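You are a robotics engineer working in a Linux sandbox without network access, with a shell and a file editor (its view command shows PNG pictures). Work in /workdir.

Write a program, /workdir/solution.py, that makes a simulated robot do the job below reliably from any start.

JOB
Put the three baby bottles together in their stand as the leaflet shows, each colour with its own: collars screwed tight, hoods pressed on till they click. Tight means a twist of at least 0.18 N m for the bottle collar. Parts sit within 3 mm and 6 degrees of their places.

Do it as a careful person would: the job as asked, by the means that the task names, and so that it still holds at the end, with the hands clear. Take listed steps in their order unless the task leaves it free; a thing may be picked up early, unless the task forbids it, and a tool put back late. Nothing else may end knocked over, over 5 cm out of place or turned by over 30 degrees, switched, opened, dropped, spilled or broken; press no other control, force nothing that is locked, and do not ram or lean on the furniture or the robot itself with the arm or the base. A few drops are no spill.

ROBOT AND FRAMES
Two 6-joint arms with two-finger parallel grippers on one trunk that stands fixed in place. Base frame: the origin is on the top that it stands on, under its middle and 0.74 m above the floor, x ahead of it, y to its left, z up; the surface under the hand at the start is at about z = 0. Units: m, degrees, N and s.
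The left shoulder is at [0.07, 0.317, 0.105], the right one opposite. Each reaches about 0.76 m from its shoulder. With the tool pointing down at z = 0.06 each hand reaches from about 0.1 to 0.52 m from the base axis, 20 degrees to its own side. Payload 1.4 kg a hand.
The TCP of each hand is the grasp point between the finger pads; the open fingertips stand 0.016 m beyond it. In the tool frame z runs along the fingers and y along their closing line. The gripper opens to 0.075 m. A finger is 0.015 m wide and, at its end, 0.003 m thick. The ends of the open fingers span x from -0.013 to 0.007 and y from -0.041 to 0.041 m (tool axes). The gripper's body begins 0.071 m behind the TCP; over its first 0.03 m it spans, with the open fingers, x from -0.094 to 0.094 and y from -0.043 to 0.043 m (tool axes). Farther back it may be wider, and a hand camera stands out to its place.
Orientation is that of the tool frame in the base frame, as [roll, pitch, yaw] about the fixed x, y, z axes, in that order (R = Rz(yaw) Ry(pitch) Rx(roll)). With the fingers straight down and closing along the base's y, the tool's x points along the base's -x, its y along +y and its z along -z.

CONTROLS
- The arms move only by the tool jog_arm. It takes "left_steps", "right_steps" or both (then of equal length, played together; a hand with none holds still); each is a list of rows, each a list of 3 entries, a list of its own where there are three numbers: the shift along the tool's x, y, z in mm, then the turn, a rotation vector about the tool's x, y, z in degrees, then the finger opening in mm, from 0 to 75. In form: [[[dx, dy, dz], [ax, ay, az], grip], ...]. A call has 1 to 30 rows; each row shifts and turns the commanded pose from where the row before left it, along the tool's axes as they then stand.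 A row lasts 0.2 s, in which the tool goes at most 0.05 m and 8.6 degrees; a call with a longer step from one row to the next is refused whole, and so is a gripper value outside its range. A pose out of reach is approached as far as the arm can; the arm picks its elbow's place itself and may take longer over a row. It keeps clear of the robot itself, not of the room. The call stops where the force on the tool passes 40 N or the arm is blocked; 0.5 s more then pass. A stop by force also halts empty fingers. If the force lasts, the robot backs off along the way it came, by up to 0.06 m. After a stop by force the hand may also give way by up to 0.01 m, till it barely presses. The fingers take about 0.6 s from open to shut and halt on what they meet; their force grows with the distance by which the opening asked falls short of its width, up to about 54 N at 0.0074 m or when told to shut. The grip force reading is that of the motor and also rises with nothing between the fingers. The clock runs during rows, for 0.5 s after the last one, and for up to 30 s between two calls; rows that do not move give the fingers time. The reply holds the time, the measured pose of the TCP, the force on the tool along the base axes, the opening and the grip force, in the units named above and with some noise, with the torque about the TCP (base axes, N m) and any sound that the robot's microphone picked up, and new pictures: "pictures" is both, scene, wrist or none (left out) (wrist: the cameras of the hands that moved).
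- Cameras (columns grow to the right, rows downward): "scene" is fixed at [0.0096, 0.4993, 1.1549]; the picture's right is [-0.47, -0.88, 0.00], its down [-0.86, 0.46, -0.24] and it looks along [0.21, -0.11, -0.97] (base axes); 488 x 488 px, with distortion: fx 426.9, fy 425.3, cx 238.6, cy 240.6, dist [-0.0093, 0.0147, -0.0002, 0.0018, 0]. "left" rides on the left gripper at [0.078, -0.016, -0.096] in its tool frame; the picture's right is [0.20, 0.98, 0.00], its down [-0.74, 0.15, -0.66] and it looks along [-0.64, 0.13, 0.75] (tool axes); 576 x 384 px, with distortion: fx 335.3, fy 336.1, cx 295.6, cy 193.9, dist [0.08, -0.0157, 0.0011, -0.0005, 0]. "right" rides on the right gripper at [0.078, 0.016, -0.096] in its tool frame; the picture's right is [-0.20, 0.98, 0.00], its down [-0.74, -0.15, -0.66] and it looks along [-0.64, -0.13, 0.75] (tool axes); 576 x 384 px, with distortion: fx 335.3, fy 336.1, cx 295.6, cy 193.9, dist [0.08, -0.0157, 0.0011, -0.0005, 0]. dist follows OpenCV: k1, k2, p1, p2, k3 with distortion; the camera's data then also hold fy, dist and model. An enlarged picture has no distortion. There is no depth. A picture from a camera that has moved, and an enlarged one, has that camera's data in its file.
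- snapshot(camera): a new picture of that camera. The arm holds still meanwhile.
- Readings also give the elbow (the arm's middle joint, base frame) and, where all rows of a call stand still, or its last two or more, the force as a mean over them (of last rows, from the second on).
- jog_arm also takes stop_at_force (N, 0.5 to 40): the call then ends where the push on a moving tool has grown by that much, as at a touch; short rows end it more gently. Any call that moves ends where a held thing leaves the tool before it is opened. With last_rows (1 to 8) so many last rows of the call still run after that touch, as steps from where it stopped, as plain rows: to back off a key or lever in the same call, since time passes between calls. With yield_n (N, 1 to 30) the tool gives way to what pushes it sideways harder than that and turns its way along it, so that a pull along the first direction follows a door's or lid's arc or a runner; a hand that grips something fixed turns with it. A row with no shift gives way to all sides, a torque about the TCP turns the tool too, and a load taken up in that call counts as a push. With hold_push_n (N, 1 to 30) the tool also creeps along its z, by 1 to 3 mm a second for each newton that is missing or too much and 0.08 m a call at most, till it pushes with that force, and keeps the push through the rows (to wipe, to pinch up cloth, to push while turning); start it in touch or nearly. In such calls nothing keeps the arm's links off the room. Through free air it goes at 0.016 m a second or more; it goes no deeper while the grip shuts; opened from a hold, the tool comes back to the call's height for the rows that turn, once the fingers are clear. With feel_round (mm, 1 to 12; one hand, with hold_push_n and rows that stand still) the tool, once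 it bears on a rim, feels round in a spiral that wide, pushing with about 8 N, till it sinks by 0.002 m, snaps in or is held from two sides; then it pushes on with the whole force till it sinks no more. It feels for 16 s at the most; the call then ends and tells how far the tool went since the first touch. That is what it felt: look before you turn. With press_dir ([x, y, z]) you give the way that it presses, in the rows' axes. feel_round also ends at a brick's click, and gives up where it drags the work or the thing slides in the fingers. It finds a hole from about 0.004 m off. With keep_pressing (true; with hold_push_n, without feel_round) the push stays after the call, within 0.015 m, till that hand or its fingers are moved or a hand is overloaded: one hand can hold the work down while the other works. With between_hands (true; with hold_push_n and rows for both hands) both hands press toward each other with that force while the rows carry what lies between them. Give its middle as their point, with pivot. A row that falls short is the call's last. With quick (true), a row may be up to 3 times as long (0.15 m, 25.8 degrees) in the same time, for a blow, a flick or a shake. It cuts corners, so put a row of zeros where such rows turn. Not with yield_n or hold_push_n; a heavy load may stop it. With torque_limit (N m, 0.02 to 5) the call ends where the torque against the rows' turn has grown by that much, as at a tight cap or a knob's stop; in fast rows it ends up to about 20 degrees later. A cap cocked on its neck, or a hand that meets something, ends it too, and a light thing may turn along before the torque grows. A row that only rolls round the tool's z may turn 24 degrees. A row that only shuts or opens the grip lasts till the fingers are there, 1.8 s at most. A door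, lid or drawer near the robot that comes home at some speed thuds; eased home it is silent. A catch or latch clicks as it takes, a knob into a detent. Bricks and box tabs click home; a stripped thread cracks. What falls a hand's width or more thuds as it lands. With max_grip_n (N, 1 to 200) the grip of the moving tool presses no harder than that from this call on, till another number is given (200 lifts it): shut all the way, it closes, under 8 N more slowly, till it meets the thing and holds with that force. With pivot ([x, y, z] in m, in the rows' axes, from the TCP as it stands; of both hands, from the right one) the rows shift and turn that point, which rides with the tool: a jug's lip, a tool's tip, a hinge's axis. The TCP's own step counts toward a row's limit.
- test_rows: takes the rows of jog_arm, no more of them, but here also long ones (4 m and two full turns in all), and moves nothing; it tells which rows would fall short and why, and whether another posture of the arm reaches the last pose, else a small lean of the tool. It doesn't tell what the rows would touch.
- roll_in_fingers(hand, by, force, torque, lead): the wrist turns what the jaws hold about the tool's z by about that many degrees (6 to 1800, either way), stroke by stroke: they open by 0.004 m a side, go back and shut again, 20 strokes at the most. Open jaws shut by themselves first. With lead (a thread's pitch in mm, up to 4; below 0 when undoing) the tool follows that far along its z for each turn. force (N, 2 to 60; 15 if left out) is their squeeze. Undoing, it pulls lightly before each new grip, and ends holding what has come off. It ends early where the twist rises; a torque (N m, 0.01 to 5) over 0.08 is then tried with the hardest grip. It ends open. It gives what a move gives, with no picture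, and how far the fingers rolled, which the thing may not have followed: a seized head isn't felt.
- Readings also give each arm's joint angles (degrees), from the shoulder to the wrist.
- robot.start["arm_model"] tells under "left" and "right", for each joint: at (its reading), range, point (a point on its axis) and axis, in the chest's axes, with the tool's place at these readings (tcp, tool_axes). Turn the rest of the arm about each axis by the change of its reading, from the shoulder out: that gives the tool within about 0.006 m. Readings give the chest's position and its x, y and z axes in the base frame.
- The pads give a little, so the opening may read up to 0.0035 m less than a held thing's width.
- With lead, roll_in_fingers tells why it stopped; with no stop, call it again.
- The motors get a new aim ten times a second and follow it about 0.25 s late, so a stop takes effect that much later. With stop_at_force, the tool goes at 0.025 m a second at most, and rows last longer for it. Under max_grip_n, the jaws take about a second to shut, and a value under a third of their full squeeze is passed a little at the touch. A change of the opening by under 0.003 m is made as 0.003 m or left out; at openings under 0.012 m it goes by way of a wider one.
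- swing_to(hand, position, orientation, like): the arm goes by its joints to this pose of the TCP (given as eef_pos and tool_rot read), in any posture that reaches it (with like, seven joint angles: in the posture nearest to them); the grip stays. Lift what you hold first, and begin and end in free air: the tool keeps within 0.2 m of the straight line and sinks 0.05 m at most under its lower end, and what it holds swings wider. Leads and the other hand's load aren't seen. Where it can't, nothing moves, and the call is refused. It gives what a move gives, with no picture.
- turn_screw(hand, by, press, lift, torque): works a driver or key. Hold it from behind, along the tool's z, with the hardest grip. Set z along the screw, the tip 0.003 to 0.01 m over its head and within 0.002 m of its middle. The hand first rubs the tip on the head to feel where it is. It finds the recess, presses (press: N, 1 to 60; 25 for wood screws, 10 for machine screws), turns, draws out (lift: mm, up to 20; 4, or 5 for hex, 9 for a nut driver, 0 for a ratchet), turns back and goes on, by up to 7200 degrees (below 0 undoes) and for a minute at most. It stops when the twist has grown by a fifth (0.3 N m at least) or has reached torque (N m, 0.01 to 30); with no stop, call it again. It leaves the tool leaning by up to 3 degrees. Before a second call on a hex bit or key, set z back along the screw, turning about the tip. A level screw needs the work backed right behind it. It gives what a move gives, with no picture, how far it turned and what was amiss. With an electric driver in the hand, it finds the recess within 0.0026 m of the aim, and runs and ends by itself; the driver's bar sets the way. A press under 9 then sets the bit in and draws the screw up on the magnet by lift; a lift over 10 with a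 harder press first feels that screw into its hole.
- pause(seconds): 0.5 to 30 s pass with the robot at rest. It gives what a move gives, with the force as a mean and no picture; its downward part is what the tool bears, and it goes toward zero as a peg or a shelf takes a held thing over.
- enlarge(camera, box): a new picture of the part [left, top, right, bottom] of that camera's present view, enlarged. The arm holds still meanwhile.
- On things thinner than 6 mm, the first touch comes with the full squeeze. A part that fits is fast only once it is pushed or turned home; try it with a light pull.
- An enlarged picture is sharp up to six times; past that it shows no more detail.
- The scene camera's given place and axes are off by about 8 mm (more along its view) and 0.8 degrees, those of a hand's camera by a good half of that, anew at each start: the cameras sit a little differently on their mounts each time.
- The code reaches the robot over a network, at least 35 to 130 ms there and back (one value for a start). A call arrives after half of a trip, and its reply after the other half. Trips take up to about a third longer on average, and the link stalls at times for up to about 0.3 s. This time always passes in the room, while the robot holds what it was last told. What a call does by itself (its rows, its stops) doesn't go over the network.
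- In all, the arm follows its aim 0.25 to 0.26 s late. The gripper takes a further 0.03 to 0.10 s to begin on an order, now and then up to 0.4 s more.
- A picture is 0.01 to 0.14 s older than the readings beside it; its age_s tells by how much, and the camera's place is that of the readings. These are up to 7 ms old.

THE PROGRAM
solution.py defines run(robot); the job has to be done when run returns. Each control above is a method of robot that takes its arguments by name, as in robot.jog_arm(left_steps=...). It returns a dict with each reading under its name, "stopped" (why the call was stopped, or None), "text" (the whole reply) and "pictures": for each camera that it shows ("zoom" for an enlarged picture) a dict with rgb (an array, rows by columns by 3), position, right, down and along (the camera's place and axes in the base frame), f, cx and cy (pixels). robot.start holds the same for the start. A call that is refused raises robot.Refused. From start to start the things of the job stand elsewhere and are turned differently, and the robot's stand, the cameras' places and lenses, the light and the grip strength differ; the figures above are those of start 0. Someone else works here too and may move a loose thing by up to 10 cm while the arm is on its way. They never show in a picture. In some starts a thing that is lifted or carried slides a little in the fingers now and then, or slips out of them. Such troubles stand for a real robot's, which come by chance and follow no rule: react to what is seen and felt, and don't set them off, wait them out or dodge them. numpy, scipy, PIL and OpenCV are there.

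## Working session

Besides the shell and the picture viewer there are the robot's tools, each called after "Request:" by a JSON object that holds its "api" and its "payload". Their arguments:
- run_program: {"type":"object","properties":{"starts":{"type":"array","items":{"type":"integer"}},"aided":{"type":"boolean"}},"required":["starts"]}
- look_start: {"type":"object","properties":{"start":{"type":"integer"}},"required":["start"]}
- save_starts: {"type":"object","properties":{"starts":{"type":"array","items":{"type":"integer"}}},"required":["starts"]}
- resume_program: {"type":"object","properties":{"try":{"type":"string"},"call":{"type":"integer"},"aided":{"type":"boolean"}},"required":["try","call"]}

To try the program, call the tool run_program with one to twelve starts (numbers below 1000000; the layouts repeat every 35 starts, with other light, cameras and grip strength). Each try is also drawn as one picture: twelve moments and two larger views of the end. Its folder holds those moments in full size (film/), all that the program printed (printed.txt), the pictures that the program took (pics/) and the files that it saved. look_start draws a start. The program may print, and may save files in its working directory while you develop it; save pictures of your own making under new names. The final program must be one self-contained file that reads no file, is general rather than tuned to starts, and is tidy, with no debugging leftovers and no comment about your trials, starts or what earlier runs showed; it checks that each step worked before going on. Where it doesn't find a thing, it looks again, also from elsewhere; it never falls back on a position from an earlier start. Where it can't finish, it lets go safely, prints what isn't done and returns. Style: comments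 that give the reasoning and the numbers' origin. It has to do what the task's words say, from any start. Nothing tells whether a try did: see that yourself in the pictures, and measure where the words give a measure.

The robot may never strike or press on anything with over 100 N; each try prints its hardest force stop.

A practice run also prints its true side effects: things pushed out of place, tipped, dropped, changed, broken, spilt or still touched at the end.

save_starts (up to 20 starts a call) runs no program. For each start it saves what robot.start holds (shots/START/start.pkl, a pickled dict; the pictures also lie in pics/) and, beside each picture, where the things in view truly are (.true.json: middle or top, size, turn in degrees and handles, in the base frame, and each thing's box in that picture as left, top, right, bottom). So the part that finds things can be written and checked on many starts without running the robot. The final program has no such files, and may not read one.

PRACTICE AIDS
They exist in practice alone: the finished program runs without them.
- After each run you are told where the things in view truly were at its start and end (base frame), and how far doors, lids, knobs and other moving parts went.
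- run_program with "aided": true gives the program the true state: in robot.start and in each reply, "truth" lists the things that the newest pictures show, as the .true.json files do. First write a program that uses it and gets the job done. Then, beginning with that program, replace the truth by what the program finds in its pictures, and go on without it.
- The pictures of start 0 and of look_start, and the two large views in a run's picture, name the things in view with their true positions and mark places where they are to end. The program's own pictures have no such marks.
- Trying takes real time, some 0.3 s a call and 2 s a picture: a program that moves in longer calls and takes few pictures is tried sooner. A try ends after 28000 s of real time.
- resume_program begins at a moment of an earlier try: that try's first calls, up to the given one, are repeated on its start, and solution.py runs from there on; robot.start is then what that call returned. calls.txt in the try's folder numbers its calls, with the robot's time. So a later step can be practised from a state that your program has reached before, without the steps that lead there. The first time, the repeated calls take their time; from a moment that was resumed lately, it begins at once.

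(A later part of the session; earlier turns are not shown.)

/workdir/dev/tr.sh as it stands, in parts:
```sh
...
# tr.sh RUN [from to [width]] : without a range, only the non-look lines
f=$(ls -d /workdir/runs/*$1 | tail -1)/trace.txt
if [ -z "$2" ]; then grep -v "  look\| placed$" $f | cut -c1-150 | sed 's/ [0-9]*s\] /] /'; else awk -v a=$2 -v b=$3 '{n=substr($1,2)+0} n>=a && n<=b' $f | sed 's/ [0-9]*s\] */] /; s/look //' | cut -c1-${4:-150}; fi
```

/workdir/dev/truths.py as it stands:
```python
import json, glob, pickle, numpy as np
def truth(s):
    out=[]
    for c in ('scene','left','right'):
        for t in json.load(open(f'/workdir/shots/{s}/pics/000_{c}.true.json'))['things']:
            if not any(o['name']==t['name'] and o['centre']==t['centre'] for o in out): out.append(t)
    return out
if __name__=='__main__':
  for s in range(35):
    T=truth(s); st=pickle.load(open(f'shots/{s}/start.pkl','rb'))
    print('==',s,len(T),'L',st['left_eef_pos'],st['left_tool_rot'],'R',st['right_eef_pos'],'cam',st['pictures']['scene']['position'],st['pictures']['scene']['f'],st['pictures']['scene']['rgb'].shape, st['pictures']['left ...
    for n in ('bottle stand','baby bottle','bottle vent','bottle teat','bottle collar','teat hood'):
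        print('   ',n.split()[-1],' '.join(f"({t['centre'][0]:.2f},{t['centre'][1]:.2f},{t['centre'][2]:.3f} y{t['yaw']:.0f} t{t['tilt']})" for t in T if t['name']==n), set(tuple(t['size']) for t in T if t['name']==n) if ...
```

Request:
{"api": "run_program", "payload": {"starts": [13,35,4,6,7,8,9,10,11,14,15,16], "aided": true}}

```text
start 13: the program ran to its end; ended at 1591 s after 888 calls; force stops 1, the hardest at 40 N; side effects: none; picture: runs/027_start13/film.png
truly, at the start (base frame, m): bottle stand middle [0.262, 0.272, 0.016], turned 158.0 degrees; baby bottle middle [0.279, 0.787, 0.026], turned 178.0 degrees; bottle vent middle [0.096, 0.506, 0.017], turned 108.0 degrees; bottle teat middle [0.008, 0.533, 0.019], turned -7.0 degrees; baby bottle middle [0.417, 0.588, 0.063], turned -80.0 degrees; bottle teat middle [0.339, 0.524, 0.027], turned -27.0 degrees; baby bottle middle [0.156, 0.69, 0.063], turned -60.0 degrees; bottle collar middle [0.379, 0.067, 0.019], turned 9.0 degrees; teat hood middle [0.363, -0.143, 0.032], turned 111.0 degrees; bottle collar middle [0.157, 0.063, 0.022], turned 4.0 degrees; teat hood middle [0.373, -0.011, 0.032], turned 168.0 degrees; bottle collar middle [0.283, 0.03, 0.022], turned 83.0 degrees; teat hood middle [0.102, -0.104, 0.032], turned 49.0 degrees; leaflet middle [0.557, 0.262, 0.133], turned -92.0 degrees; drying board middle [0.258, -0.046, 0.004], turned -98.0 degrees; drying board middle [0.275, 0.592, 0.022], turned -92.0 degrees
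truly, at the end (base frame, m): bottle stand middle [0.262, 0.272, 0.016], turned 158.0 degrees; baby bottle middle [0.344, 0.239, 0.064], turned 127.0 degrees; bottle vent middle [0.18, 0.305, 0.091], turned -179.0 degrees; bottle teat middle [0.042, 0.517, 0.011], turned 118.0 degrees; baby bottle middle [0.262, 0.272, 0.064], turned 169.0 degrees; baby bottle middle [0.18, 0.306, 0.064], turned -103.0 degrees; bottle collar middle [0.344, 0.239, 0.12], turned 173.0 degrees; teat hood middle [0.344, 0.239, 0.15], turned 169.0 degrees; bottle collar middle [0.262, 0.272, 0.12], turned -61.0 degrees; teat hood middle [0.262, 0.272, 0.15], turned -162.0 degrees; bottle collar middle [0.283, 0.03, 0.022], turned 83.0 degrees; teat hood middle [0.102, -0.104, 0.032], turned 49.0 degrees; drying board middle [0.272, 0.583, 0.022], turned -91.0 degrees
349 the blue vent does not go in
413 the left arm was stopped in row 3 (left hand): the held thing left the tool; the 
END [6.0, 6.0, 3.0] MB 244 troubles 15 calls 888 robot 1591 wall 1853 cpu 118

start 35: the program ran to its end; ended at 1339 s after 787 calls; force stops 0; side effects: none; picture: runs/027_start35/film.png
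truly, at the start (base frame, m): bottle stand middle [0.337, 0.267, 0.016], turned 121.0 degrees; baby bottle middle [0.331, 0.673, 0.063], turned 135.0 degrees; bottle vent middle [0.236, 0.507, 0.02], turned -145.0 degrees; bottle teat middle [0.188, 0.723, 0.023], turned -23.0 degrees; baby bottle middle [0.569, 0.601, 0.026], turned 82.0 degrees; bottle vent middle [0.307, 0.524, 0.02], turned 27.0 degrees; bottle teat middle [0.427, 0.466, 0.027], turned 158.0 degrees; baby bottle middle [0.089, 0.481, 0.055], turned -1.0 degrees; bottle vent middle [0.45, 0.707, 0.016], turned 119.0 degrees; bottle teat middle [0.4, 0.543, 0.027], turned -141.0 degrees; bottle collar middle [0.457, 0.007, 0.022], turned -13.0 degrees; teat hood middle [0.317, -0.183, 0.029], turned 140.0 degrees; bottle collar middle [0.163, -0.026, 0.02], turned 31.0 degrees; teat hood middle [0.405, -0.125, 0.032], turned -81.0 degrees; bottle collar middle [0.325, 0.0, 0.022], turned -107.0 degrees; teat hood middle [0.245, -0.059, 0.032], turned -102.0 degrees
truly, at the end (base frame, m): bottle stand middle [0.337, 0.267, 0.016], turned 121.0 degrees; baby bottle middle [0.383, 0.192, 0.064], turned 47.0 degrees; bottle vent middle [0.383, 0.192, 0.09], turned 151.0 degrees; baby bottle middle [0.338, 0.267, 0.064], turned 71.0 degrees; baby bottle middle [0.292, 0.342, 0.064], turned -108.0 degrees; bottle collar middle [0.383, 0.192, 0.12], turned -110.0 degrees; teat hood middle [0.383, 0.192, 0.15], turned -171.0 degrees; bottle collar middle [0.338, 0.267, 0.12], turned 99.0 degrees; teat hood middle [0.338, 0.267, 0.15], turned -43.0 degrees; bottle collar middle [0.292, 0.342, 0.12], turned -159.0 degrees; teat hood middle [0.292, 0.342, 0.15], turned -34.0 degrees; drying board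 middle [0.326, 0.586, 0.022], turned -90.0 degrees
207 the hand met something on its way to the blue vent
END [6.0, 6.0, 6.0] MB 234 troubles 1 calls 787 robot 1339 wall 1872 cpu 82

start 4: the program ran to its end; ended at 1644 s after 962 calls; force stops 0; side effects: none; picture: runs/027_start4/film.png
truly, at the start (base frame, m): bottle stand middle [0.312, 0.228, 0.016], turned 19.0 degrees; baby bottle middle [0.622, 0.563, 0.026], turned 98.0 degrees; bottle vent middle [0.203, 0.614, 0.017], turned 90.0 degrees; bottle teat middle [0.111, 0.497, 0.019], turned -24.0 degrees; baby bottle middle [0.349, 0.788, 0.026], turned -173.0 degrees; bottle vent middle [0.305, 0.569, 0.02], turned 9.0 degrees; bottle teat middle [0.429, 0.683, 0.027], turned 124.0 degrees; baby bottle middle [0.254, 0.787, 0.026], turned -8.0 degrees; bottle vent middle [0.513, 0.469, 0.016], turned 38.0 degrees; bottle teat middle [0.413, 0.622, 0.027], turned -90.0 degrees; bottle collar middle [0.495, 0.075, 0.02], turned 41.0 degrees; teat hood middle [0.466, -0.18, 0.03], turned 60.0 degrees; bottle collar middle [0.209, 0.022, 0.02], turned -127.0 degrees; teat hood middle [0.347, -0.154, 0.032], turned 25.0 degrees; bottle collar middle [0.376, -0.048, 0.022], turned 113.0 degrees; teat hood middle [0.247, -0.162, 0.03], turned 89.0 degrees
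truly, at the end (base frame, m): bottle stand middle [0.312, 0.229, 0.016], turned 19.0 degrees; baby bottle middle [0.229, 0.201, 0.064], turned 54.0 degrees; baby bottle middle [0.313, 0.229, 0.064], turned -108.0 degrees; baby bottle middle [0.396, 0.256, 0.064], turned 103.0 degrees; bottle collar middle [0.229, 0.201, 0.12], turned 62.0 degrees; teat hood middle [0.229, 0.201, 0.15], turned -169.0 degrees; bottle collar middle [0.313, 0.229, 0.12], turned 118.0 degrees; teat hood middle [0.313, 0.229, 0.15], turned 60.0 degrees; bottle collar middle [0.396, 0.256, 0.12], turned -90.0 degrees; teat hood middle [0.396, 0.256, 0.15], turned 159.0 degrees; drying board middle [0.38, 0.586, 0.022], turned -89.0 degrees
183 the left arm was stopped in row 5 (left hand): the held thing left the tool; the 
247 the left arm was stopped in row 14 (left hand): the held thing left the tool; the
END [6.0, 6.0, 6.0] MB 235 troubles 3 calls 962 robot 1644 wall 2239 cpu 94

start 6: the program ran to its end; ended at 1326 s after 800 calls; force stops 0; side effects: none; picture: runs/027_start6/film.png
truly, at the start (base frame, m): bottle stand middle [0.356, 0.161, 0.016], turned -15.0 degrees; baby bottle middle [0.309, 0.604, 0.063], turned 172.0 degrees; bottle vent middle [0.144, 0.442, 0.016], turned -39.0 degrees; bottle teat middle [0.22, 0.522, 0.027], turned -142.0 degrees; baby bottle middle [0.43, 0.565, 0.063], turned -180.0 degrees; bottle vent middle [0.321, 0.485, 0.02], turned 79.0 degrees; bottle teat middle [0.293, 0.404, 0.027], turned -121.0 degrees; baby bottle middle [0.22, 0.626, 0.063], turned 13.0 degrees; bottle vent middle [0.442, 0.382, 0.017], turned 167.0 degrees; bottle teat middle [0.546, 0.491, 0.019], turned 38.0 degrees; bottle collar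 middle [0.365, -0.01, 0.022], turned -61.0 degrees; teat hood middle [0.3, -0.192, 0.032], turned -6.0 degrees; bottle collar middle [0.24, 0.031, 0.022], turned 24.0 degrees; teat hood middle [0.464, -0.182, 0.032], turned -51.0 degrees; bottle collar middle [0.501, -0.06, 0.019], turned -103.0 degrees; teat hood middle [0.175, -0.143, 0.032], turned -175.0 degrees
truly, at the end (base frame, m): bottle stand middle [0.357, 0.161, 0.016], turned -15.0 degrees; baby bottle middle [0.272, 0.183, 0.064], turned -143.0 degrees; baby bottle middle [0.357, 0.161, 0.064], turned 91.0 degrees; baby bottle middle [0.442, 0.138, 0.064], turned -109.0 degrees; bottle collar middle [0.272, 0.183, 0.12], turned -46.0 degrees; teat hood middle [0.272, 0.183, 0.15], turned 34.0 degrees; bottle collar middle [0.357, 0.161, 0.12], turned -62.0 degrees; teat hood middle [0.357, 0.161, 0.15], turned -29.0 degrees; bottle collar middle [0.442, 0.138, 0.12], turned 168.0 degrees; teat hood middle [0.442, 0.138, 0.15], turned -119.0 degrees; drying board middle [0.314, 0.511, 0.022], turned -88.0 degrees
215 the hand met something on its way to the blue vent
221 the blue vent is no longer where it was
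END [6.0, 6.0, 6.0] MB 236 troubles 4 calls 800 robot 1326 wall 1911 cpu 77

start 7: the program ran to its end; ended at 1398 s after 807 calls; force stops 0; side effects: none; picture: runs/027_start7/film.png
truly, at the start (base frame, m): bottle stand middle [0.313, 0.235, 0.016], turned 113.0 degrees; baby bottle middle [0.334, 0.604, 0.063], turned 26.0 degrees; bottle vent middle [0.214, 0.533, 0.016], turned -19.0 degrees; bottle teat middle [0.199, 0.459, 0.023], turned 100.0 degrees; baby bottle middle [0.448, 0.737, 0.026], turned 179.0 degrees; bottle vent middle [0.41, 0.529, 0.022], turned -7.0 degrees; bottle teat middle [0.41, 0.583, 0.027], turned -93.0 degrees; baby bottle middle [0.104, 0.532, 0.055], turned 23.0 degrees; bottle vent middle [0.53, 0.525, 0.016], turned 63.0 degrees; bottle teat middle [0.321, 0.434, 0.027], turned 82.0 degrees; bottle collar middle [0.539, -0.209, 0.018], turned -167.0 degrees; teat hood middle [0.355, 0.04, 0.03], turned -149.0 degrees; bottle collar middle [0.23, 0.006, 0.022], turned 161.0 degrees; teat hood middle [0.42, -0.099, 0.032], turned 126.0 degrees; bottle collar middle [0.401, -0.216, 0.02], turned 54.0 degrees; teat hood middle [0.151, -0.08, 0.024], turned -127.0 degrees
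truly, at the end (base frame, m): bottle stand middle [0.313, 0.235, 0.016], turned 113.0 degrees; baby bottle middle [0.348, 0.154, 0.064], turned -116.0 degrees; baby bottle middle [0.314, 0.235, 0.064], turned 170.0 degrees; baby bottle middle [0.279, 0.316, 0.064], turned -117.0 degrees; bottle vent middle [0.348, 0.155, 0.09], turned 95.0 degrees; bottle collar middle [0.348, 0.154, 0.12], turned 115.0 degrees; teat hood middle [0.348, 0.154, 0.15], turned -175.0 degrees; bottle collar middle [0.314, 0.235, 0.12], turned 99.0 degrees; teat hood middle [0.314, 0.235, 0.15], turned 158.0 degrees; bottle collar middle [0.279, 0.316, 0.12], turned 134.0 degrees; teat hood middle [0.279, 0.316, 0.15], turned -30.0 degrees; drying board middle [0.375, 0.535, 0.022], turned -90.0 degrees
END [6.0, 6.0, 6.0] MB 235 troubles 0 calls 807 robot 1398 wall 1982 cpu 91

start 8: the program ran to its end; ended at 1211 s after 698 calls; force stops 0; side effects: none; picture: runs/027_start8/film.png
truly, at the start (base frame, m): bottle stand middle [0.39, 0.202, 0.016], turned -125.0 degrees; baby bottle middle [0.397, 0.63, 0.063], turned 106.0 degrees; bottle vent middle [0.185, 0.44, 0.012], turned 27.0 degrees; bottle teat middle [0.061, 0.556, 0.019], turned -73.0 degrees; baby bottle middle [0.504, 0.619, 0.063], turned 125.0 degrees; bottle vent middle [0.347, 0.513, 0.02], turned -171.0 degrees; bottle teat middle [0.391, 0.397, 0.022], turned -168.0 degrees; baby bottle middle [0.12, 0.51, 0.026], turned 92.0 degrees; bottle vent middle [0.46, 0.525, 0.02], turned -7.0 degrees; bottle teat middle [0.471, 0.404, 0.024], turned -18.0 degrees; bottle collar middle [0.335, -0.109, 0.022], turned -13.0 degrees; teat hood middle [0.408, -0.128, 0.032], turned -174.0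 degrees; bottle collar middle [0.228, -0.017, 0.022], turned -48.0 degrees; teat hood middle [0.554, -0.148, 0.03], turned -63.0 degrees; bottle collar middle [0.363, 0.012, 0.022], turned -109.0 degrees; teat hood middle [0.244, -0.131, 0.032], turned -69.0 degrees
truly, at the end (base frame, m): bottle stand middle [0.391, 0.201, 0.016], turned -125.0 degrees; baby bottle middle [0.441, 0.274, 0.064], turned 60.0 degrees; baby bottle middle [0.391, 0.201, 0.064], turned 27.0 degrees; baby bottle middle [0.341, 0.129, 0.064], turned -112.0 degrees; bottle vent middle [0.441, 0.274, 0.09], turned -8.0 degrees; bottle collar middle [0.441, 0.274, 0.12], turned -95.0 degrees; teat hood middle [0.441, 0.274, 0.15], turned -105.0 degrees; bottle collar middle [0.391, 0.201, 0.12], turned -144.0 degrees; teat hood middle [0.391, 0.201, 0.15], turned -30.0 degrees; bottle collar middle [0.341, 0.129, 0.12], turned 148.0 degrees; teat hood middle [0.341, 0.129, 0.15], turned -34.0 degrees; drying board middle [0.375, 0.536, 0.022], turned -90.0 degrees
END [6.0, 6.0, 6.0] MB 234 troubles 0 calls 698 robot 1211 wall 1776 cpu 82

start 9: the program ran to its end; ended at 1389 s after 794 calls; force stops 0; side effects: none; picture: runs/027_start9/film.png
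truly, at the start (base frame, m): bottle stand middle [0.418, -0.152, 0.016], turned 85.0 degrees; baby bottle middle [0.394, 0.231, 0.063], turned -40.0 degrees; bottle vent middle [0.191, 0.071, 0.017], turned 118.0 degrees; bottle teat middle [0.292, 0.31, 0.023], turned 79.0 degrees; baby bottle middle [0.499, 0.282, 0.063], turned 132.0 degrees; bottle vent middle [0.337, 0.123, 0.02], turned 58.0 degrees; bottle teat middle [0.339, 0.044, 0.024], turned -81.0 degrees; baby bottle middle [0.218, 0.377, 0.026], turned 178.0 degrees; bottle vent middle [0.48, 0.174, 0.02], turned 110.0 degrees; bottle teat middle [0.495, 0.073, 0.027], turned -52.0 degrees; bottle collar middle [0.493, -0.344, 0.022], turned -134.0 degrees; teat hood middle [0.329, -0.487, 0.032], turned -169.0 degrees; bottle collar middle [0.167, -0.389, 0.014], turned -116.0 degrees; teat hood middle [0.391, -0.581, 0.029], turned -83.0 degrees; bottle collar middle [0.354, -0.367, 0.022], turned 30.0 degrees; teat hood middle [0.256, -0.36, 0.032], turned -87.0 degrees
truly, at the end (base frame, m): bottle stand middle [0.417, -0.153, 0.016], turned 84.0 degrees; baby bottle middle [0.409, -0.24, 0.064], turned -104.0 degrees; bottle vent middle [0.427, -0.064, 0.09], turned -53.0 degrees; bottle teat middle [0.41, -0.24, 0.146], turned -81.0 degrees; baby bottle middle [0.418, -0.153, 0.064], turned 80.0 degrees; bottle vent middle [0.418, -0.152, 0.09], turned 25.0 degrees; bottle teat middle [0.428, -0.064, 0.146], turned -154.0 degrees; baby bottle middle [0.427, -0.064, 0.064], turned -31.0 degrees; bottle vent middle [0.41, -0.24, 0.09], turned 75.0 degrees; bottle teat middle [0.418, -0.152, 0.146], turned -81.0 degrees; bottle collar middle [0.409, -0.24, 0.12], turned 137.0 degrees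; teat hood middle [0.409, -0.24, 0.15], turned -135.0 degrees; bottle collar middle [0.418, -0.153, 0.12], turned -113.0 degrees; teat hood middle [0.418, -0.153, 0.15], turned 20.0 degrees; bottle collar middle [0.427, -0.064, 0.12], turned -102.0 degrees; teat hood middle [0.427, -0.064, 0.15], turned -7.0 degrees
355 the left arm does not reach
END [6.0, 6.0, 6.0] MB 233 troubles 1 calls 794 robot 1389 wall 1972 cpu 73

start 10: the program ran to its end; ended at 1248 s after 746 calls; force stops 0; side effects: none; picture: runs/027_start10/film.png
truly, at the start (base frame, m): bottle stand middle [0.376, -0.027, 0.016], turned -121.0 degrees; baby bottle middle [0.396, 0.362, 0.063], turned -155.0 degrees; bottle vent middle [0.167, 0.317, 0.012], turned 7.0 degrees; bottle teat middle [0.214, 0.207, 0.024], turned 124.0 degrees; baby bottle middle [0.518, 0.406, 0.063], turned 53.0 degrees; bottle vent middle [0.371, 0.44, 0.012], turned 94.0 degrees; bottle teat middle [0.551, 0.327, 0.023], turned 133.0 degrees; baby bottle middle [0.298, 0.358, 0.063], turned -175.0 degrees; bottle vent middle [0.44, 0.25, 0.02], turned -91.0 degrees; bottle teat middle [0.363, 0.231, 0.027], turned 170.0 degrees; bottle collar middle [0.446, -0.249, 0.022], turned -99.0 degrees; teat hood middle [0.394, -0.441, 0.032], turned -48.0 degrees; bottle collar middle [0.274, -0.361, 0.022], turned -65.0 degrees; teat hood middle [0.531, -0.423, 0.032], turned -27.0 degrees; bottle collar middle [0.479, -0.341, 0.022], turned 113.0 degrees; teat hood middle [0.305, -0.474, 0.032], turned 64.0 degrees
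truly, at the end (base frame, m): bottle stand middle [0.377, -0.028, 0.016], turned -121.0 degrees; baby bottle middle [0.422, 0.048, 0.064], turned 179.0 degrees; bottle teat middle [0.422, 0.049, 0.146], turned -165.0 degrees; baby bottle middle [0.376, -0.028, 0.064], turned 0.0 degrees; baby bottle middle [0.332, -0.103, 0.064], turned 78.0 degrees; bottle vent middle [0.423, 0.048, 0.09], turned -65.0 degrees; bottle teat middle [0.377, -0.027, 0.146], turned 121.0 degrees; bottle collar middle [0.422, 0.048, 0.12], turned -179.0 degrees; teat hood middle [0.422, 0.048, 0.15], turned -2.0 degrees; bottle collar middle [0.376, -0.028, 0.12], turned -97.0 degrees; teat hood middle [0.376, -0.028, 0.15], turned 28.0 degrees; bottle collar middle [0.332, -0.103, 0.12], turned 54.0 degrees; teat hood middle [0.332, -0.103, 0.15], turned 134.0 degrees; drip dish middle [0.095, 0.665, 0.023], turned -90.0 degrees; wooden knob middle [0.008, 0.665, 0.028], turned -90.0 degrees; drying board middle [0.055, 0.71, 0.004], turned -90.0 degrees
END [6.0, 6.0, 6.0] MB 233 troubles 0 calls 746 robot 1248 wall 1794 cpu 75

start 11: the program ran to its end; ended at 1019 s after 613 calls; force stops 0; side effects: none; picture: runs/027_start11/film.png
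truly, at the start (base frame, m): bottle stand middle [0.354, -0.032, 0.016], turned 65.0 degrees; baby bottle middle [0.317, 0.387, 0.063], turned 102.0 degrees; baby bottle middle [0.452, 0.334, 0.063], turned -166.0 degrees; bottle vent middle [0.375, 0.273, 0.05], turned -90.0 degrees; bottle teat middle [0.426, 0.215, 0.027], turned -175.0 degrees; baby bottle middle [0.257, 0.177, 0.063], turned 80.0 degrees; bottle vent middle [0.514, 0.257, 0.02], turned 15.0 degrees; bottle teat middle [0.551, 0.356, 0.023], turned -17.0 degrees; bottle collar middle [0.381, -0.288, 0.022], turned -19.0 degrees; teat hood middle [0.375, -0.478, 0.03], turned 2.0 degrees; bottle collar middle [0.215, -0.348, 0.022], turned -116.0 degrees; teat hood middle [0.468, -0.34, 0.032], turned -83.0 degrees; bottle collar middle [0.383, -0.374, 0.022], turned 37.0 degrees; teat hood middle [0.285, -0.445, 0.032], turned -136.0 degrees; drying board middle [0.375, 0.285, 0.022], turned -90.0 degrees; drying board middle [0.361, -0.351, 0.004], turned -79.0 degrees
truly, at the end (base frame, m): bottle stand middle [0.354, -0.032, 0.016], turned 65.0 degrees; baby bottle middle [0.316, -0.112, 0.064], turned 2.0 degrees; bottle teat middle [0.123, 0.18, 0.019], turned -125.0 degrees; baby bottle middle [0.354, -0.032, 0.064], turned 104.0 degrees; bottle vent middle [0.391, 0.046, 0.091], turned -136.0 degrees; baby bottle middle [0.391, 0.046, 0.064], turned 17.0 degrees; bottle collar middle [0.316, -0.112, 0.12], turned -82.0 degrees; teat hood middle [0.316, -0.112, 0.15], turned 100.0 degrees; teat hood middle [0.354, -0.032, 0.15], turned -35.0 degrees; bottle collar middle [0.383, -0.374, 0.022], turned 37.0 degrees; teat hood middle [0.285, -0.445, 0.032], turned -136.0 degrees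; drip dish middle [0.095, 0.665, 0.023], turned -90.0 degrees; wooden knob middle [0.008, 0.665, 0.028], turned -90.0 degrees; drying board middle [0.055, 0.71, 0.004], turned -90.0 degrees; drip grid middle [0.095, 0.762, 0.017], turned -90.0 degrees; yellow towel middle [0.284, 0.696, 0.015], its own corners [[0.179, 0.569, 0.001], [0.37, 0.578, 0.002], [0.381, 0.819, 0.001], [0.188, 0.813, 0.001]], 33% lying open
299 no grip on the beige teat
302 no grip on the beige teat
END [6.0, 6.0, 3.0] MB 236 troubles 12 calls 613 robot 1019 wall 1299 cpu 72

start 14: the program ran to its end; ended at 1298 s after 785 calls; force stops 0; side effects: none; picture: runs/027_start14/film.png
truly, at the start (base frame, m): bottle stand middle [0.4, -0.225, 0.016], turned -39.0 degrees; baby bottle middle [0.419, 0.285, 0.026], turned -4.0 degrees; bottle vent middle [0.103, 0.129, 0.012], turned -26.0 degrees; baby bottle middle [0.514, 0.148, 0.063], turned 78.0 degrees; bottle vent middle [0.427, 0.114, 0.02], turned 151.0 degrees; bottle teat middle [0.404, -0.051, 0.023], turned 167.0 degrees; baby bottle middle [0.304, 0.128, 0.063], turned -146.0 degrees; bottle vent middle [0.494, 0.227, 0.017], turned 31.0 degrees; bottle teat middle [0.483, -0.025, 0.027], turned -87.0 degrees; bottle collar middle [0.464, -0.609, 0.022], turned 30.0 degrees; teat hood middle [0.491, -0.436, 0.032], turned 118.0 degrees; bottle collar middle [0.148, -0.651, 0.014], turned -19.0 degrees; teat hood middle [0.33, -0.684, 0.028], turned -165.0 degrees; bottle collar middle [0.379, -0.515, 0.022], turned 56.0 degrees; teat hood middle [0.274, -0.567, 0.032], turned 77.0 degrees; drying board middle [0.375, 0.085, 0.022], turned -90.0 degrees
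truly, at the end (base frame, m): bottle stand middle [0.401, -0.225, 0.016], turned -40.0 degrees; baby bottle middle [0.333, -0.169, 0.064], turned 116.0 degrees; bottle vent middle [0.469, -0.281, 0.09], turned -32.0 degrees; baby bottle middle [0.401, -0.224, 0.064], turned -68.0 degrees; bottle vent middle [0.401, -0.224, 0.09], turned -20.0 degrees; baby bottle middle [0.47, -0.281, 0.064], turned 9.0 degrees; bottle vent middle [0.333, -0.168, 0.09], turned -98.0 degrees; teat hood middle [0.333, -0.169, 0.15], turned 128.0 degrees; bottle collar middle [0.401, -0.224, 0.12], turned -137.0 degrees; teat hood middle [0.401, -0.224, 0.15], turned -80.0 degrees; bottle collar middle [0.47, -0.281, 0.12], turned -151.0 degrees; teat hood middle [0.47, -0.281, 0.15], turned 121.0 degrees; wooden knob middle [0.008, 0.465, 0.028], turned -90.0 degrees; drying board middle [0.055, 0.51, 0.004], turned -90.0 degrees; yellow towel middle [0.284, 0.496, 0.015], its own corners [[0.179, 0.369, 0.001], [0.37, 0.378, 0.002], [0.381, 0.619, 0.001], [0.188, 0.613, 0.001]], 33% lying open; drying board middle [0.375, -0.544, 0.004], turned -90.0 degrees
END [6.0, 6.0, 6.0] MB 236 troubles 0 calls 785 robot 1298 wall 1880 cpu 73

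start 15: the program ran to its end; ended at 1354 s after 802 calls; force stops 0; side effects: none; picture: runs/027_start15/film.png
truly, at the start (base frame, m): bottle stand middle [0.322, 0.112, 0.016], turned 165.0 degrees; baby bottle middle [0.494, 0.563, 0.063], turned -166.0 degrees; bottle vent middle [0.232, 0.633, 0.016], turned -150.0 degrees; bottle teat middle [0.18, 0.385, 0.023], turned 22.0 degrees; baby bottle middle [0.477, 0.482, 0.063], turned 156.0 degrees; bottle vent middle [0.338, 0.506, 0.02], turned -11.0 degrees; bottle teat middle [0.295, 0.384, 0.027], turned -64.0 degrees; baby bottle middle [0.097, 0.573, 0.026], turned 72.0 degrees; bottle vent middle [0.263, 0.493, 0.02], turned 40.0 degrees; bottle teat middle [0.373, 0.38, 0.027], turned -174.0 degrees; teat hood middle [0.328, -0.244, 0.032], turned 136.0 degrees; bottle collar middle [0.218, -0.132, 0.022], turned -125.0 degrees; teat hood middle [0.452, -0.176, 0.032], turned -71.0 degrees; bottle collar middle [0.318, -0.121, 0.022], turned 70.0 degrees; teat hood middle [0.154, -0.252, 0.028], turned -64.0 degrees; drying board middle [0.32, 0.491, 0.022], turned -102.0 degrees
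truly, at the end (base frame, m): bottle stand middle [0.323, 0.112, 0.016], turned 166.0 degrees; baby bottle middle [0.408, 0.09, 0.064], turned 94.0 degrees; baby bottle middle [0.323, 0.112, 0.064], turned 57.0 degrees; baby bottle middle [0.237, 0.133, 0.064], turned -105.0 degrees; bottle collar middle [0.408, 0.09, 0.12], turned -86.0 degrees; teat hood middle [0.408, 0.09, 0.15], turned -168.0 degrees; bottle collar middle [0.323, 0.112, 0.12], turned 154.0 degrees; teat hood middle [0.323, 0.112, 0.15], turned -14.0 degrees; bottle collar middle [0.237, 0.133, 0.12], turned 7.0 degrees; teat hood middle [0.154, -0.252, 0.028], turned -64.0 degrees; drying board middle [0.331, 0.487, 0.022], turned -106.0 degrees; drip dish middle [0.045, 0.865, 0.023], turned -90.0 degrees; wooden knob middle [-0.042, 0.865, 0.028], turned -90.0 degrees
303 the beige teat is no longer where it was
344 the grip on the beige teat failed at 10 mm
END [6.0, 6.0, 5.0] MB 235 troubles 13 calls 802 robot 1354 wall 1863 cpu 86

start 16: the program ran to its end; ended at 1818 s after 1035 calls; force stops 0; side effects: none; picture: runs/027_start16/film.png
truly, at the start (base frame, m): bottle stand middle [0.384, -0.101, 0.016], turned 13.0 degrees; baby bottle middle [0.367, 0.394, 0.063], turned -89.0 degrees; bottle teat middle [0.277, 0.36, 0.027], turned -43.0 degrees; baby bottle middle [0.462, 0.392, 0.063], turned -30.0 degrees; bottle vent middle [0.389, 0.292, 0.02], turned 6.0 degrees; bottle teat middle [0.436, 0.164, 0.019], turned -153.0 degrees; baby bottle middle [0.156, 0.178, 0.055], turned 127.0 degrees; bottle vent middle [0.375, 0.447, 0.016], turned -134.0 degrees; bottle teat middle [0.523, 0.307, 0.027], turned 90.0 degrees; bottle collar middle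 [0.448, -0.289, 0.022], turned -114.0 degrees; teat hood middle [0.328, -0.475, 0.03], turned 28.0 degrees; bottle collar middle [0.299, -0.325, 0.022], turned 177.0 degrees; teat hood middle [0.475, -0.375, 0.032], turned -171.0 degrees; bottle collar middle [0.477, -0.48, 0.019], turned 54.0 degrees; teat hood middle [0.202, -0.441, 0.029], turned 23.0 degrees; drying board middle [0.368, 0.329, 0.022], turned -89.0 degrees
truly, at the end (base frame, m): bottle stand middle [0.384, -0.101, 0.016], turned 13.0 degrees; baby bottle middle [0.299, -0.121, 0.064], turned 139.0 degrees; baby bottle middle [0.385, -0.102, 0.064], turned -124.0 degrees; baby bottle middle [0.47, -0.081, 0.064], turned 37.0 degrees; bottle collar middle [0.299, -0.121, 0.12], turned 140.0 degrees; teat hood middle [0.299, -0.121, 0.15], turned 157.0 degrees; bottle collar middle [0.385, -0.102, 0.12], turned 111.0 degrees; teat hood middle [0.385, -0.102, 0.15], turned -109.0 degrees; bottle collar middle [0.47, -0.081, 0.12], turned 20.0 degrees; teat hood middle [0.47, -0.081, 0.15], turned -125.0 degrees; drip dish middle [0.095, 0.665, 0.023], turned -90.0 degrees; drying board middle [0.055, 0.71, 0.004], turned -90.0 degrees; yellow towel middle [0.284, 0.696, 0.014], its own corners [[0.178, 0.568, 0.001], [0.37, 0.578, 0.002], [0.381, 0.819, 0.001], [0.188, 0.813, 0.001]], 33% lying open; drying board middle [0.368, 0.329, 0.022], turned -89.0 degrees; drying board middle [0.377, -0.343, 0.004], turned -90.0 degrees
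645 the grip on the green hood failed at 0 mm
721 the right arm was stopped in row 5 (right hand): the held thing left the tool; th
END [6.0, 6.0, 6.0] MB 233 troubles 6 calls 1035 robot 1818 wall 2357 cpu 118
```

```bash
cd /workdir; grep -H "trouble\|not done" runs/027*/trace.txt | sed 's/runs\/027_start//; s/\/trace.txt//' | cut -c1-170; cat dev/tr.sh
```

```text
11:[299 509s] trouble: no grip on the beige teat
11:[302 516s] trouble: no grip on the beige teat
11:[331 557s] trouble: no grip on the beige teat
11:[334 562s] trouble: no grip on the beige teat
11:[337 568s] trouble: no grip on the beige teat
11:[340 573s] trouble: no grip on the beige teat
11:[343 580s] trouble: no grip on the beige teat
11:[346 588s] trouble: no grip on the beige teat
11:[349 592s] trouble: no grip on the beige teat
11:[352 598s] trouble: no grip on the beige teat
11:[355 603s] trouble: no grip on the beige teat
11:[613 1019s] not done: the yellow bottle, from fitting the teat on
13:[349 653s] trouble: the blue vent does not go in
13:[413 768s] trouble: the left arm was stopped in row 3 (left hand): the held thing left the tool; the commanded pose is now the measured one
13:[426 789s] trouble: the left arm was stopped in row 5 (left hand): the held thing left the tool; the commanded pose is now the measured one
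13:[440 813s] trouble: the left arm was stopped in row 4 (left hand): the held thing left the tool; the commanded pose is now the measured one
13:[478 874s] trouble: the left arm was stopped in row 5 (left hand): the held thing left the tool; the commanded pose is now the measured one
13:[489 896s] trouble: the hand met something on its way to the beige teat
13:[522 960s] trouble: the hand met something on its way to the beige teat
13:[556 1010s] trouble: the hand met something on its way to the beige teat
13:[565 1027s] trouble: the hand met something on its way to the beige teat
13:[574 1045s] trouble: the hand met something on its way to the beige teat
13:[583 1064s] trouble: the hand met something on its way to the beige teat
13:[597 1091s] trouble: the grip on the beige teat failed at 27 mm
13:[612 1116s] trouble: the grip on the beige teat failed at 28 mm
13:[628 1143s] trouble: the grip on the beige teat failed at 28 mm
13:[888 1591s] not done: the yellow bottle, from fitting the teat on
15:[303 526s] trouble: the beige teat is no longer where it was
15:[344 587s] trouble: the grip on the beige teat failed at 10 mm
15:[747 1265s] trouble: no grip on the yellow hood
15:[750 1269s] trouble: no grip on the yellow hood
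15:[753 1272s] trouble: no grip on the yellow hood
15:[756 1276s] trouble: no grip on the yellow hood
15:[759 1282s] trouble: no grip on the yellow hood
15:[762 1286s] trouble: no grip on the yellow hood
15:[765 1290s] trouble: no grip on the yellow hood
15:[768 1294s] trouble: no grip on the yellow hood
15:[771 1299s] trouble: no grip on the yellow hood
15:[774 1304s] trouble: no grip on the yellow hood
15:[802 1354s] not done: the yellow bottle, from fitting the hood on
16:[645 1102s] trouble: the grip on the green hood failed at 0 mm
16:[721 1214s] trouble: the right arm was stopped in row 5 (right hand): the held thing left the tool; the commanded pose is now the measured one
16:[737 1242s] trouble: the right arm was stopped in row 7 (right hand): the held thing left the tool; the commanded pose is now the measured one
16:[789 1304s] trouble: the green hood does not sit in its place
16:[854 1459s] trouble: no green hood found
16:[916 1594s] trouble: no green hood found
35:[207 400s] trouble: the hand met something on its way to the blue vent
4:[183 377s] trouble: the left arm was stopped in row 5 (left hand): the held thing left the tool; the commanded pose is now the measured one
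4:[247 487s] trouble: the left arm was stopped in row 14 (left hand): the held thing left the tool; the commanded pose is now the measured one
4:[435 781s] trouble: the left arm was out of reach
6:[215 396s] trouble: the hand met something on its way to the blue vent
6:[221 407s] trouble: the blue vent is no longer where it was
6:[245 449s] trouble: the left arm was out of reach
6:[371 619s] trouble: the left arm was stopped in row 5 (left hand): the held thing left the tool; the commanded pose is now the measured one
9:[355 653s] trouble: the left arm does not reach
#!/bin/bash
# tr.sh RUN [from to [width]] : without a range, only the non-look lines
f=$(ls -d /workdir/runs/*$1 | tail -1)/trace.txt
if [ -z "$2" ]; then grep -v "  look\| placed$" $f | cut -c1-150 | sed 's/ [0-9]*s\] /] /'; else awk -v a=$2 -v b=$3 '{n=substr($1,2)+0} n>=a && n<=b' $f | sed 's/ [0-9]*s\] */] /; s/look //' | cut -c1-${4:-150}; fi
```

```bash
cd /workdir; dev/tr.sh 027_start11 | sed -n 1,60p | cut -c1-170; dev/tr.sh 027_start11 294 303 200; echo; dev/tr.sh 027_start15 740 752 200; cat dev/plan.py
```

```text
[113] survey 34s cpu leaflet [ 0.56 -0.24  0.2 ] pegs [0.27 0.27 0.38 0.27 0.48 0.27] missing set() 18
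[115] grip green bottle [0.45 0.33 0.07] axis [0.02 0.   1.  ] left lean 20 h 68 q [ 6. 20. 92. 49.  1.  2.] 0.5s
[126] put green bottle lean 20 open 0.0508 q [-48.  30.  77.  53.   0.   0.]
[134] let_go off [-0.05  0.3  -0.74] F [-0.1  1.3  5.2] 
[139] sits True [ 0.56  0.52 -0.19] tilt 0.1
[141] grip pink bottle [0.32 0.39 0.08] axis [0.02 0.   1.  ] left lean 20 h 68 q [ 19.  -7. 121.  47.   0.   2.] 0.4s
[151] put pink bottle lean 19 open 0.0512 q [-57.  41.  59.  61.   4.  13.]
[159] let_go off [-0.77  0.88 -0.57] F [ 2.4 -4.1  3.3] 
[162] sits True [ 0.4   0.37 -1.8 ] tilt 1.7
[164] grip yellow bottle [0.26 0.18 0.08] axis [0.02 0.01 1.  ] left lean 20 h 68 q [-31. -17. 130.  48.  -1.  -6.] 0.7s
[173] put yellow bottle lean 20 open 0.051 q [-35.  28.  81.  60.  16.  52.]
[180] let_go off [-0.74 -0.11 -1.06] F [ 2.3 -0.8  5.7] 
[183] sits True [-0.02 -0.02  0.56] tilt 0.8
[185] grip blue vent [0.31 0.25 0.02] axis [-0.33 -0.92  0.21] left lean 50 h 75 q [-44.  -3. 144.  28. -37.  56.] 0.2s
[196] put blue vent lean 49 open 0.0352 q [-47.   4. 112.  15.   2.   2.]
[205] let_go off [ 1.02 -0.99  6.66] F [-0.6  0.3  0.7] 
[210] sits True [-0.29 -0.13 -1.1 ] tilt 2.2
[212] grip blue vent [0.52 0.24 0.02] axis [ 0.17 -0.97  0.2 ] left lean 70 h 75 q [-18.  48.  61.  66. -12.  60.] 0.2s
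[222] put blue vent lean 70 open 0.0354 q [-65.   8. 125. -21. -23.  -9.]
[231] let_go off [ 0.59 -0.53  6.29] F [0.2 0.  1.5] 
[237] sits True [ 0.03 -0.54 -0.59] tilt 0.4
[240] grip blue vent [0.37 0.27 0.07] axis [-0.  0.  1.] left lean 35 h 75 q [ -5. -11. 129.  27.  -2.  -3.] 0.3s
[249] put blue vent lean 42 open 0.0356 q [-36.   3. 109.  26.   2.   2.]
[269] let_go off [ 1.5  -1.76  7.41] F [-0.3 -0.8  2.5] 
[274] sits True [ 0.02 -0.2  -1.08] tilt 0.5
[276] grip beige teat [0.43 0.22 0.02] axis [0.01 0.   1.  ] left lean 25 h 31 q [-12.  13. 111.  32.   1.   2.] 0.1s
[285] put beige teat lean 25 open 0.01 q [-48.  25.  66.  63.  -0.  -4.]
[294] let_go off [ 0.85 -0.76  2.52] F [ 1.9 -1.2  0.9] 
[297] sits True [-0.28 -0.55  1.09] tilt 0.2
[299] trouble: no grip on the beige teat
[302] trouble: no grip on the beige teat
[305] grip beige teat [0.55 0.36 0.01] axis [ 0.29 -0.01  0.96] left lean 35 h 31 q [ 7. 47. 59. 56.  3.  9.] 0.1s
[319] put beige teat lean 36 open 0.0104 q [-57.  23.  74.  48.   2.   2.]
[326] let_go off [ 1.1  -0.32  3.09] F [-0.6  0.   1.3] 
[329] sits True [ 0.02 -0.3   0.6 ] tilt 0.6
[331] trouble: no grip on the beige teat
[334] trouble: no grip on the beige teat
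[337] trouble: no grip on the beige teat
[340] trouble: no grip on the beige teat
[343] trouble: no grip on the beige teat
[346] trouble: no grip on the beige teat
[349] trouble: no grip on the beige teat
[352] trouble: no grip on the beige teat
[355] trouble: no grip on the beige teat
[359] grip green collar [ 0.22 -0.35  0.02] axis [0.01 0.01 1.  ] right lean 25 h 14 q [ -8. -31. 150.  43.  17.  39.] 0.2s
[369] put green collar lean 26 open 0.051 q [41. 14. 89. 50.  1.  1.]
[378] let_go off [-0.97 -0.23 -0.24] F [0.3 1.  6.4] 
[381] sits True [ 0.48 -0.34  0.55] tilt 0.8
[383] grip pink collar [ 0.38 -0.29  0.02] axis [0.   0.02 1.  ] right lean 25 h 14 q [  3.   5. 125.  26.   2.   3.] 0.1s
[392] put pink collar lean 26 open 0.0512 q [ 36.  -3. 108.  49.   1.   1.]
[402] let_go off [-0.18  0.48 -0.12] F [0.7 0.4 6.6] 
[405] sits True [ 0.39  0.7  -0.12] tilt 1.0
[405] stroke right 30 [120.  40. -30.]
[415]   turn F [-1.  -0.3 16.8] T [-0.18 -0.05  0.07]  
[424]   turn F [-0.2 -0.6 15.6] T [-0.09  0.    0.07]  
[432]   turn F [-0.4 -1.9 14.7] T [-0.13 -0.07  0.06]  
[440]   turn F [ 1.  -2.6 14.3] T [-0.16 -0.04  0.04]  
[449]   turn F [ 0.9 -0.4 15.6] T [-0.26  0.    0.06]  
[458]   turn F [0.8 2.1 5.7] T [ 0.    0.05 -0.06] STOP 
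[466]   turn F [-2.7 -1.   0.2] T [ 0.04 -0.01 -0.06] STOP 
[294] let_go off [ 0.85 -0.76  2.52] F [ 1.9 -1.2  0.9] 
[297] l  sits<accept pc89/10 yc86/10 gh89/10 ph83/10 bv96/3 bt87/6 e(-0.2,-0.5,0.5) t0/0
[297] sits True [-0.28 -0.55  1.09] tilt 0.2
[297] beige teat placed
[299] l  inspect<find pr83/6 yr81/3 gr92/5 bt92/10 pb43/5? yb55/4
[299] trouble: no grip on the beige teat
[302] l  inspect<find pr85/4 gr94/6 bt93/10 e(-2.2,-1.1,1.1) t1/0 gb79/10
[302] trouble: no grip on the beige teat

[740] l  watch<line_up ph*84/7 e(-0.6,1.1,-1.5) t0/1
[741] let_go off [ 2.96 -1.3   0.61] F [-0.9 -0.6  5.9] 
[744] l  sits<accept ph84/5 e(-1.1,-0.5,-2.5) t1/0
[744] sits True [0.13 0.09 1.3 ] tilt 0.9
[744] pink hood placed
[747] r  inspect<find yh86/10
[747] trouble: no grip on the yellow hood
[750] r  inspect<find yh91/10 e(-4.3,0.8,4.0) t10/11
[750] trouble: no grip on the yellow hood
"offline planning on the true layouts"
import sys; sys.path.insert(0,'/workdir/dev')
from sv import *
from truths import truth
def job_of(s):
    st=pickle.load(open(f'/workdir/shots/{s}/start.pkl','rb')); lo=S.lookouts; S.lookouts=lambda a:None; j=Job(Fake(st)); S.lookouts=lo; T=truth(s); n=Counter(); boards=[]
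    for t in T:
        k=t['name'].split()[-1]; c=np.array(t['centre'])
        if k=='stand':
            for i,col in zip((-1,0,1),COLOURS):
                r=Thing('ring',col,np.r_[(c+.09*i*about(2,rad(t['yaw']))[:,0])[:2],BOARD],UP); r.seated=True; j.world.add(r,.001,.01); j.stacks[col]=[r]
            mid=c[1]
        elif k in HALF:
            ax=about(2,rad(t['yaw']-90))@about(1,rad(t['tilt']))@UP; x=Thing(k,COLOURS[n[k]%3],c-HALF[k]*ax,ax); n[k]+=1; j.world.add(x,.001,.01); x.credit=2
        elif k=='board': boards.append(c)
    j.wall,j.leaflet,j.floor=min(mid-.75,-.6),(.456 if s==13 else .566,mid-LEAFLET,mid+LEAFLET),BOARD
    j.pegs=[np.array([.33+i*.105,mid+.33]) for i in(-1,0,1)]
    c=j.table.cells; wood=~((abs(c[...,0]-.325)<.16)&(abs(abs(c[...,1]-mid)-.32)<.12))&(norm(c-[j.stacks['pink'][0].place[:2]],axis=-1)>.1)&(abs(c[...,1]-mid)<.52)&(c[...,0]>.1)
    j.table.counts[0]=5; j.table.sums[0]=5*wood; j.pegs=[]
    return j
LEAFLET=getattr(S,'LEAFLET',.225)
if __name__=='__main__':
  for s in map(int,sys.argv[1:]) if sys.argv[1:] else range(35):
    j=job_of(s); out=[]
    for t in j.world.things:
        if t.kind in('bottle','vent') and t.axis[2]<.5:
            best=(0,)
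            for arm in j.arms:
                room=j.room(arm,[t])
                for lean in range(-135,140,5):
                    sc=max(ease(arm,room,grip_on(t,lean,h),t.place[None],t.axis[None],LIFT)[0].max() for h in HANDLING[t.kind].heights)
                    best=max(best,(sc,lean))
            if best[0]<.6: out.append(f'{t.kind}{t.middle()[:2]} az{deg(np.arctan2(t.axis[1],t.axis[0])):.0f} leaf{t.middle()[1]-j.leaflet[2]+LEAFLET:.2f} {np.array(best)}')
    if out: print(s,*out)
def job_at(run,n=None):
    "the job's world as the run knew it after call n"
    from lk import looks,find
    run=find(run); T=pickle.load(open(run+'/table.pkl','rb')); f=open(run+'/log.pkl','rb'); st=pickle.load(f)[3]; st['pictures']={c:getpic(st,c) for c in st['pictures']}
    lo=S.lookouts; S.lookouts=lambda a:None; j=Job(Fake(st)); S.lookouts=lo; K=looks(run); n=n or max(K)
    for k in sorted(K):
        if k<=n: d=K[k]; j.arms[d['side']=='right'].faults=d['faults']
    for x,h,seated,cr in d['things']:
        t=Thing(*x); t.seated,t.credit,t.holder=seated,cr,h and j.arms[h=='right']; j.world.add(t,.001,.01)
    for t in j.world.things:
        if t.kind=='ring' and t.seated: j.stacks[t.colour]=[t]+sorted([o for o in j.world.things if o.seated and o.kind!='ring' and norm((o.place-t.place)[:2])<.02],key=lambda o:PARTS.index(o.kind))
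    j.leaflet,j.pegs,j.floor=T['leaflet'],T['pegs'],BOARD; j.wall=min(np.mean([s[0].place[1] for s in j.stacks.values()])-.75,-.6)
    j.table.counts[:]=5; j.table.sums[:]=5.5*np.array(T['means']); return j
def why(j,t,arm):
    room=j.room(arm,[t])
    for h in HANDLING[t.kind].heights:
      rows=[]
      for lean in range(-145,146,5):
        g=grip_on(t,lean,h); R=frame(t.axis)@about(2,AZIMUTHS)@swing(g.axis,UP); p=t.place-R@g.place
        q=[inverse(arm.foot(),p+l*upward(R),R) for l in(0,LIFT)]; lw=deg(np.minimum(*map(arm.leeway,q))); op=width_of(g)+SPARE
        for i in np.nonzero((lw>0)&(abs(R[:,2,1])<.6))[0]:
            gap=[1000*room.gap_at(arm.foot(),qq[i:i+1],hand_balls(arm.side,op,l))[0] for qq,l in zip(q,(None,g))]; dig=1000*(p[i,2]-lowest_finger(R[i],op)-t.lowest()[2])
            rows.append((min(lw[i]/10,min(gap)/15,(dig+6)/6,(.6-abs(R[i,2,1]))/.15),lean,lw[i],*gap,dig,R[i,2,1],*deg(q[0][i])))
      for r in sorted(rows)[-3:]: print(arm.side,h,'score lean leeway gaps dig level q',np.array(r).round(1))
```

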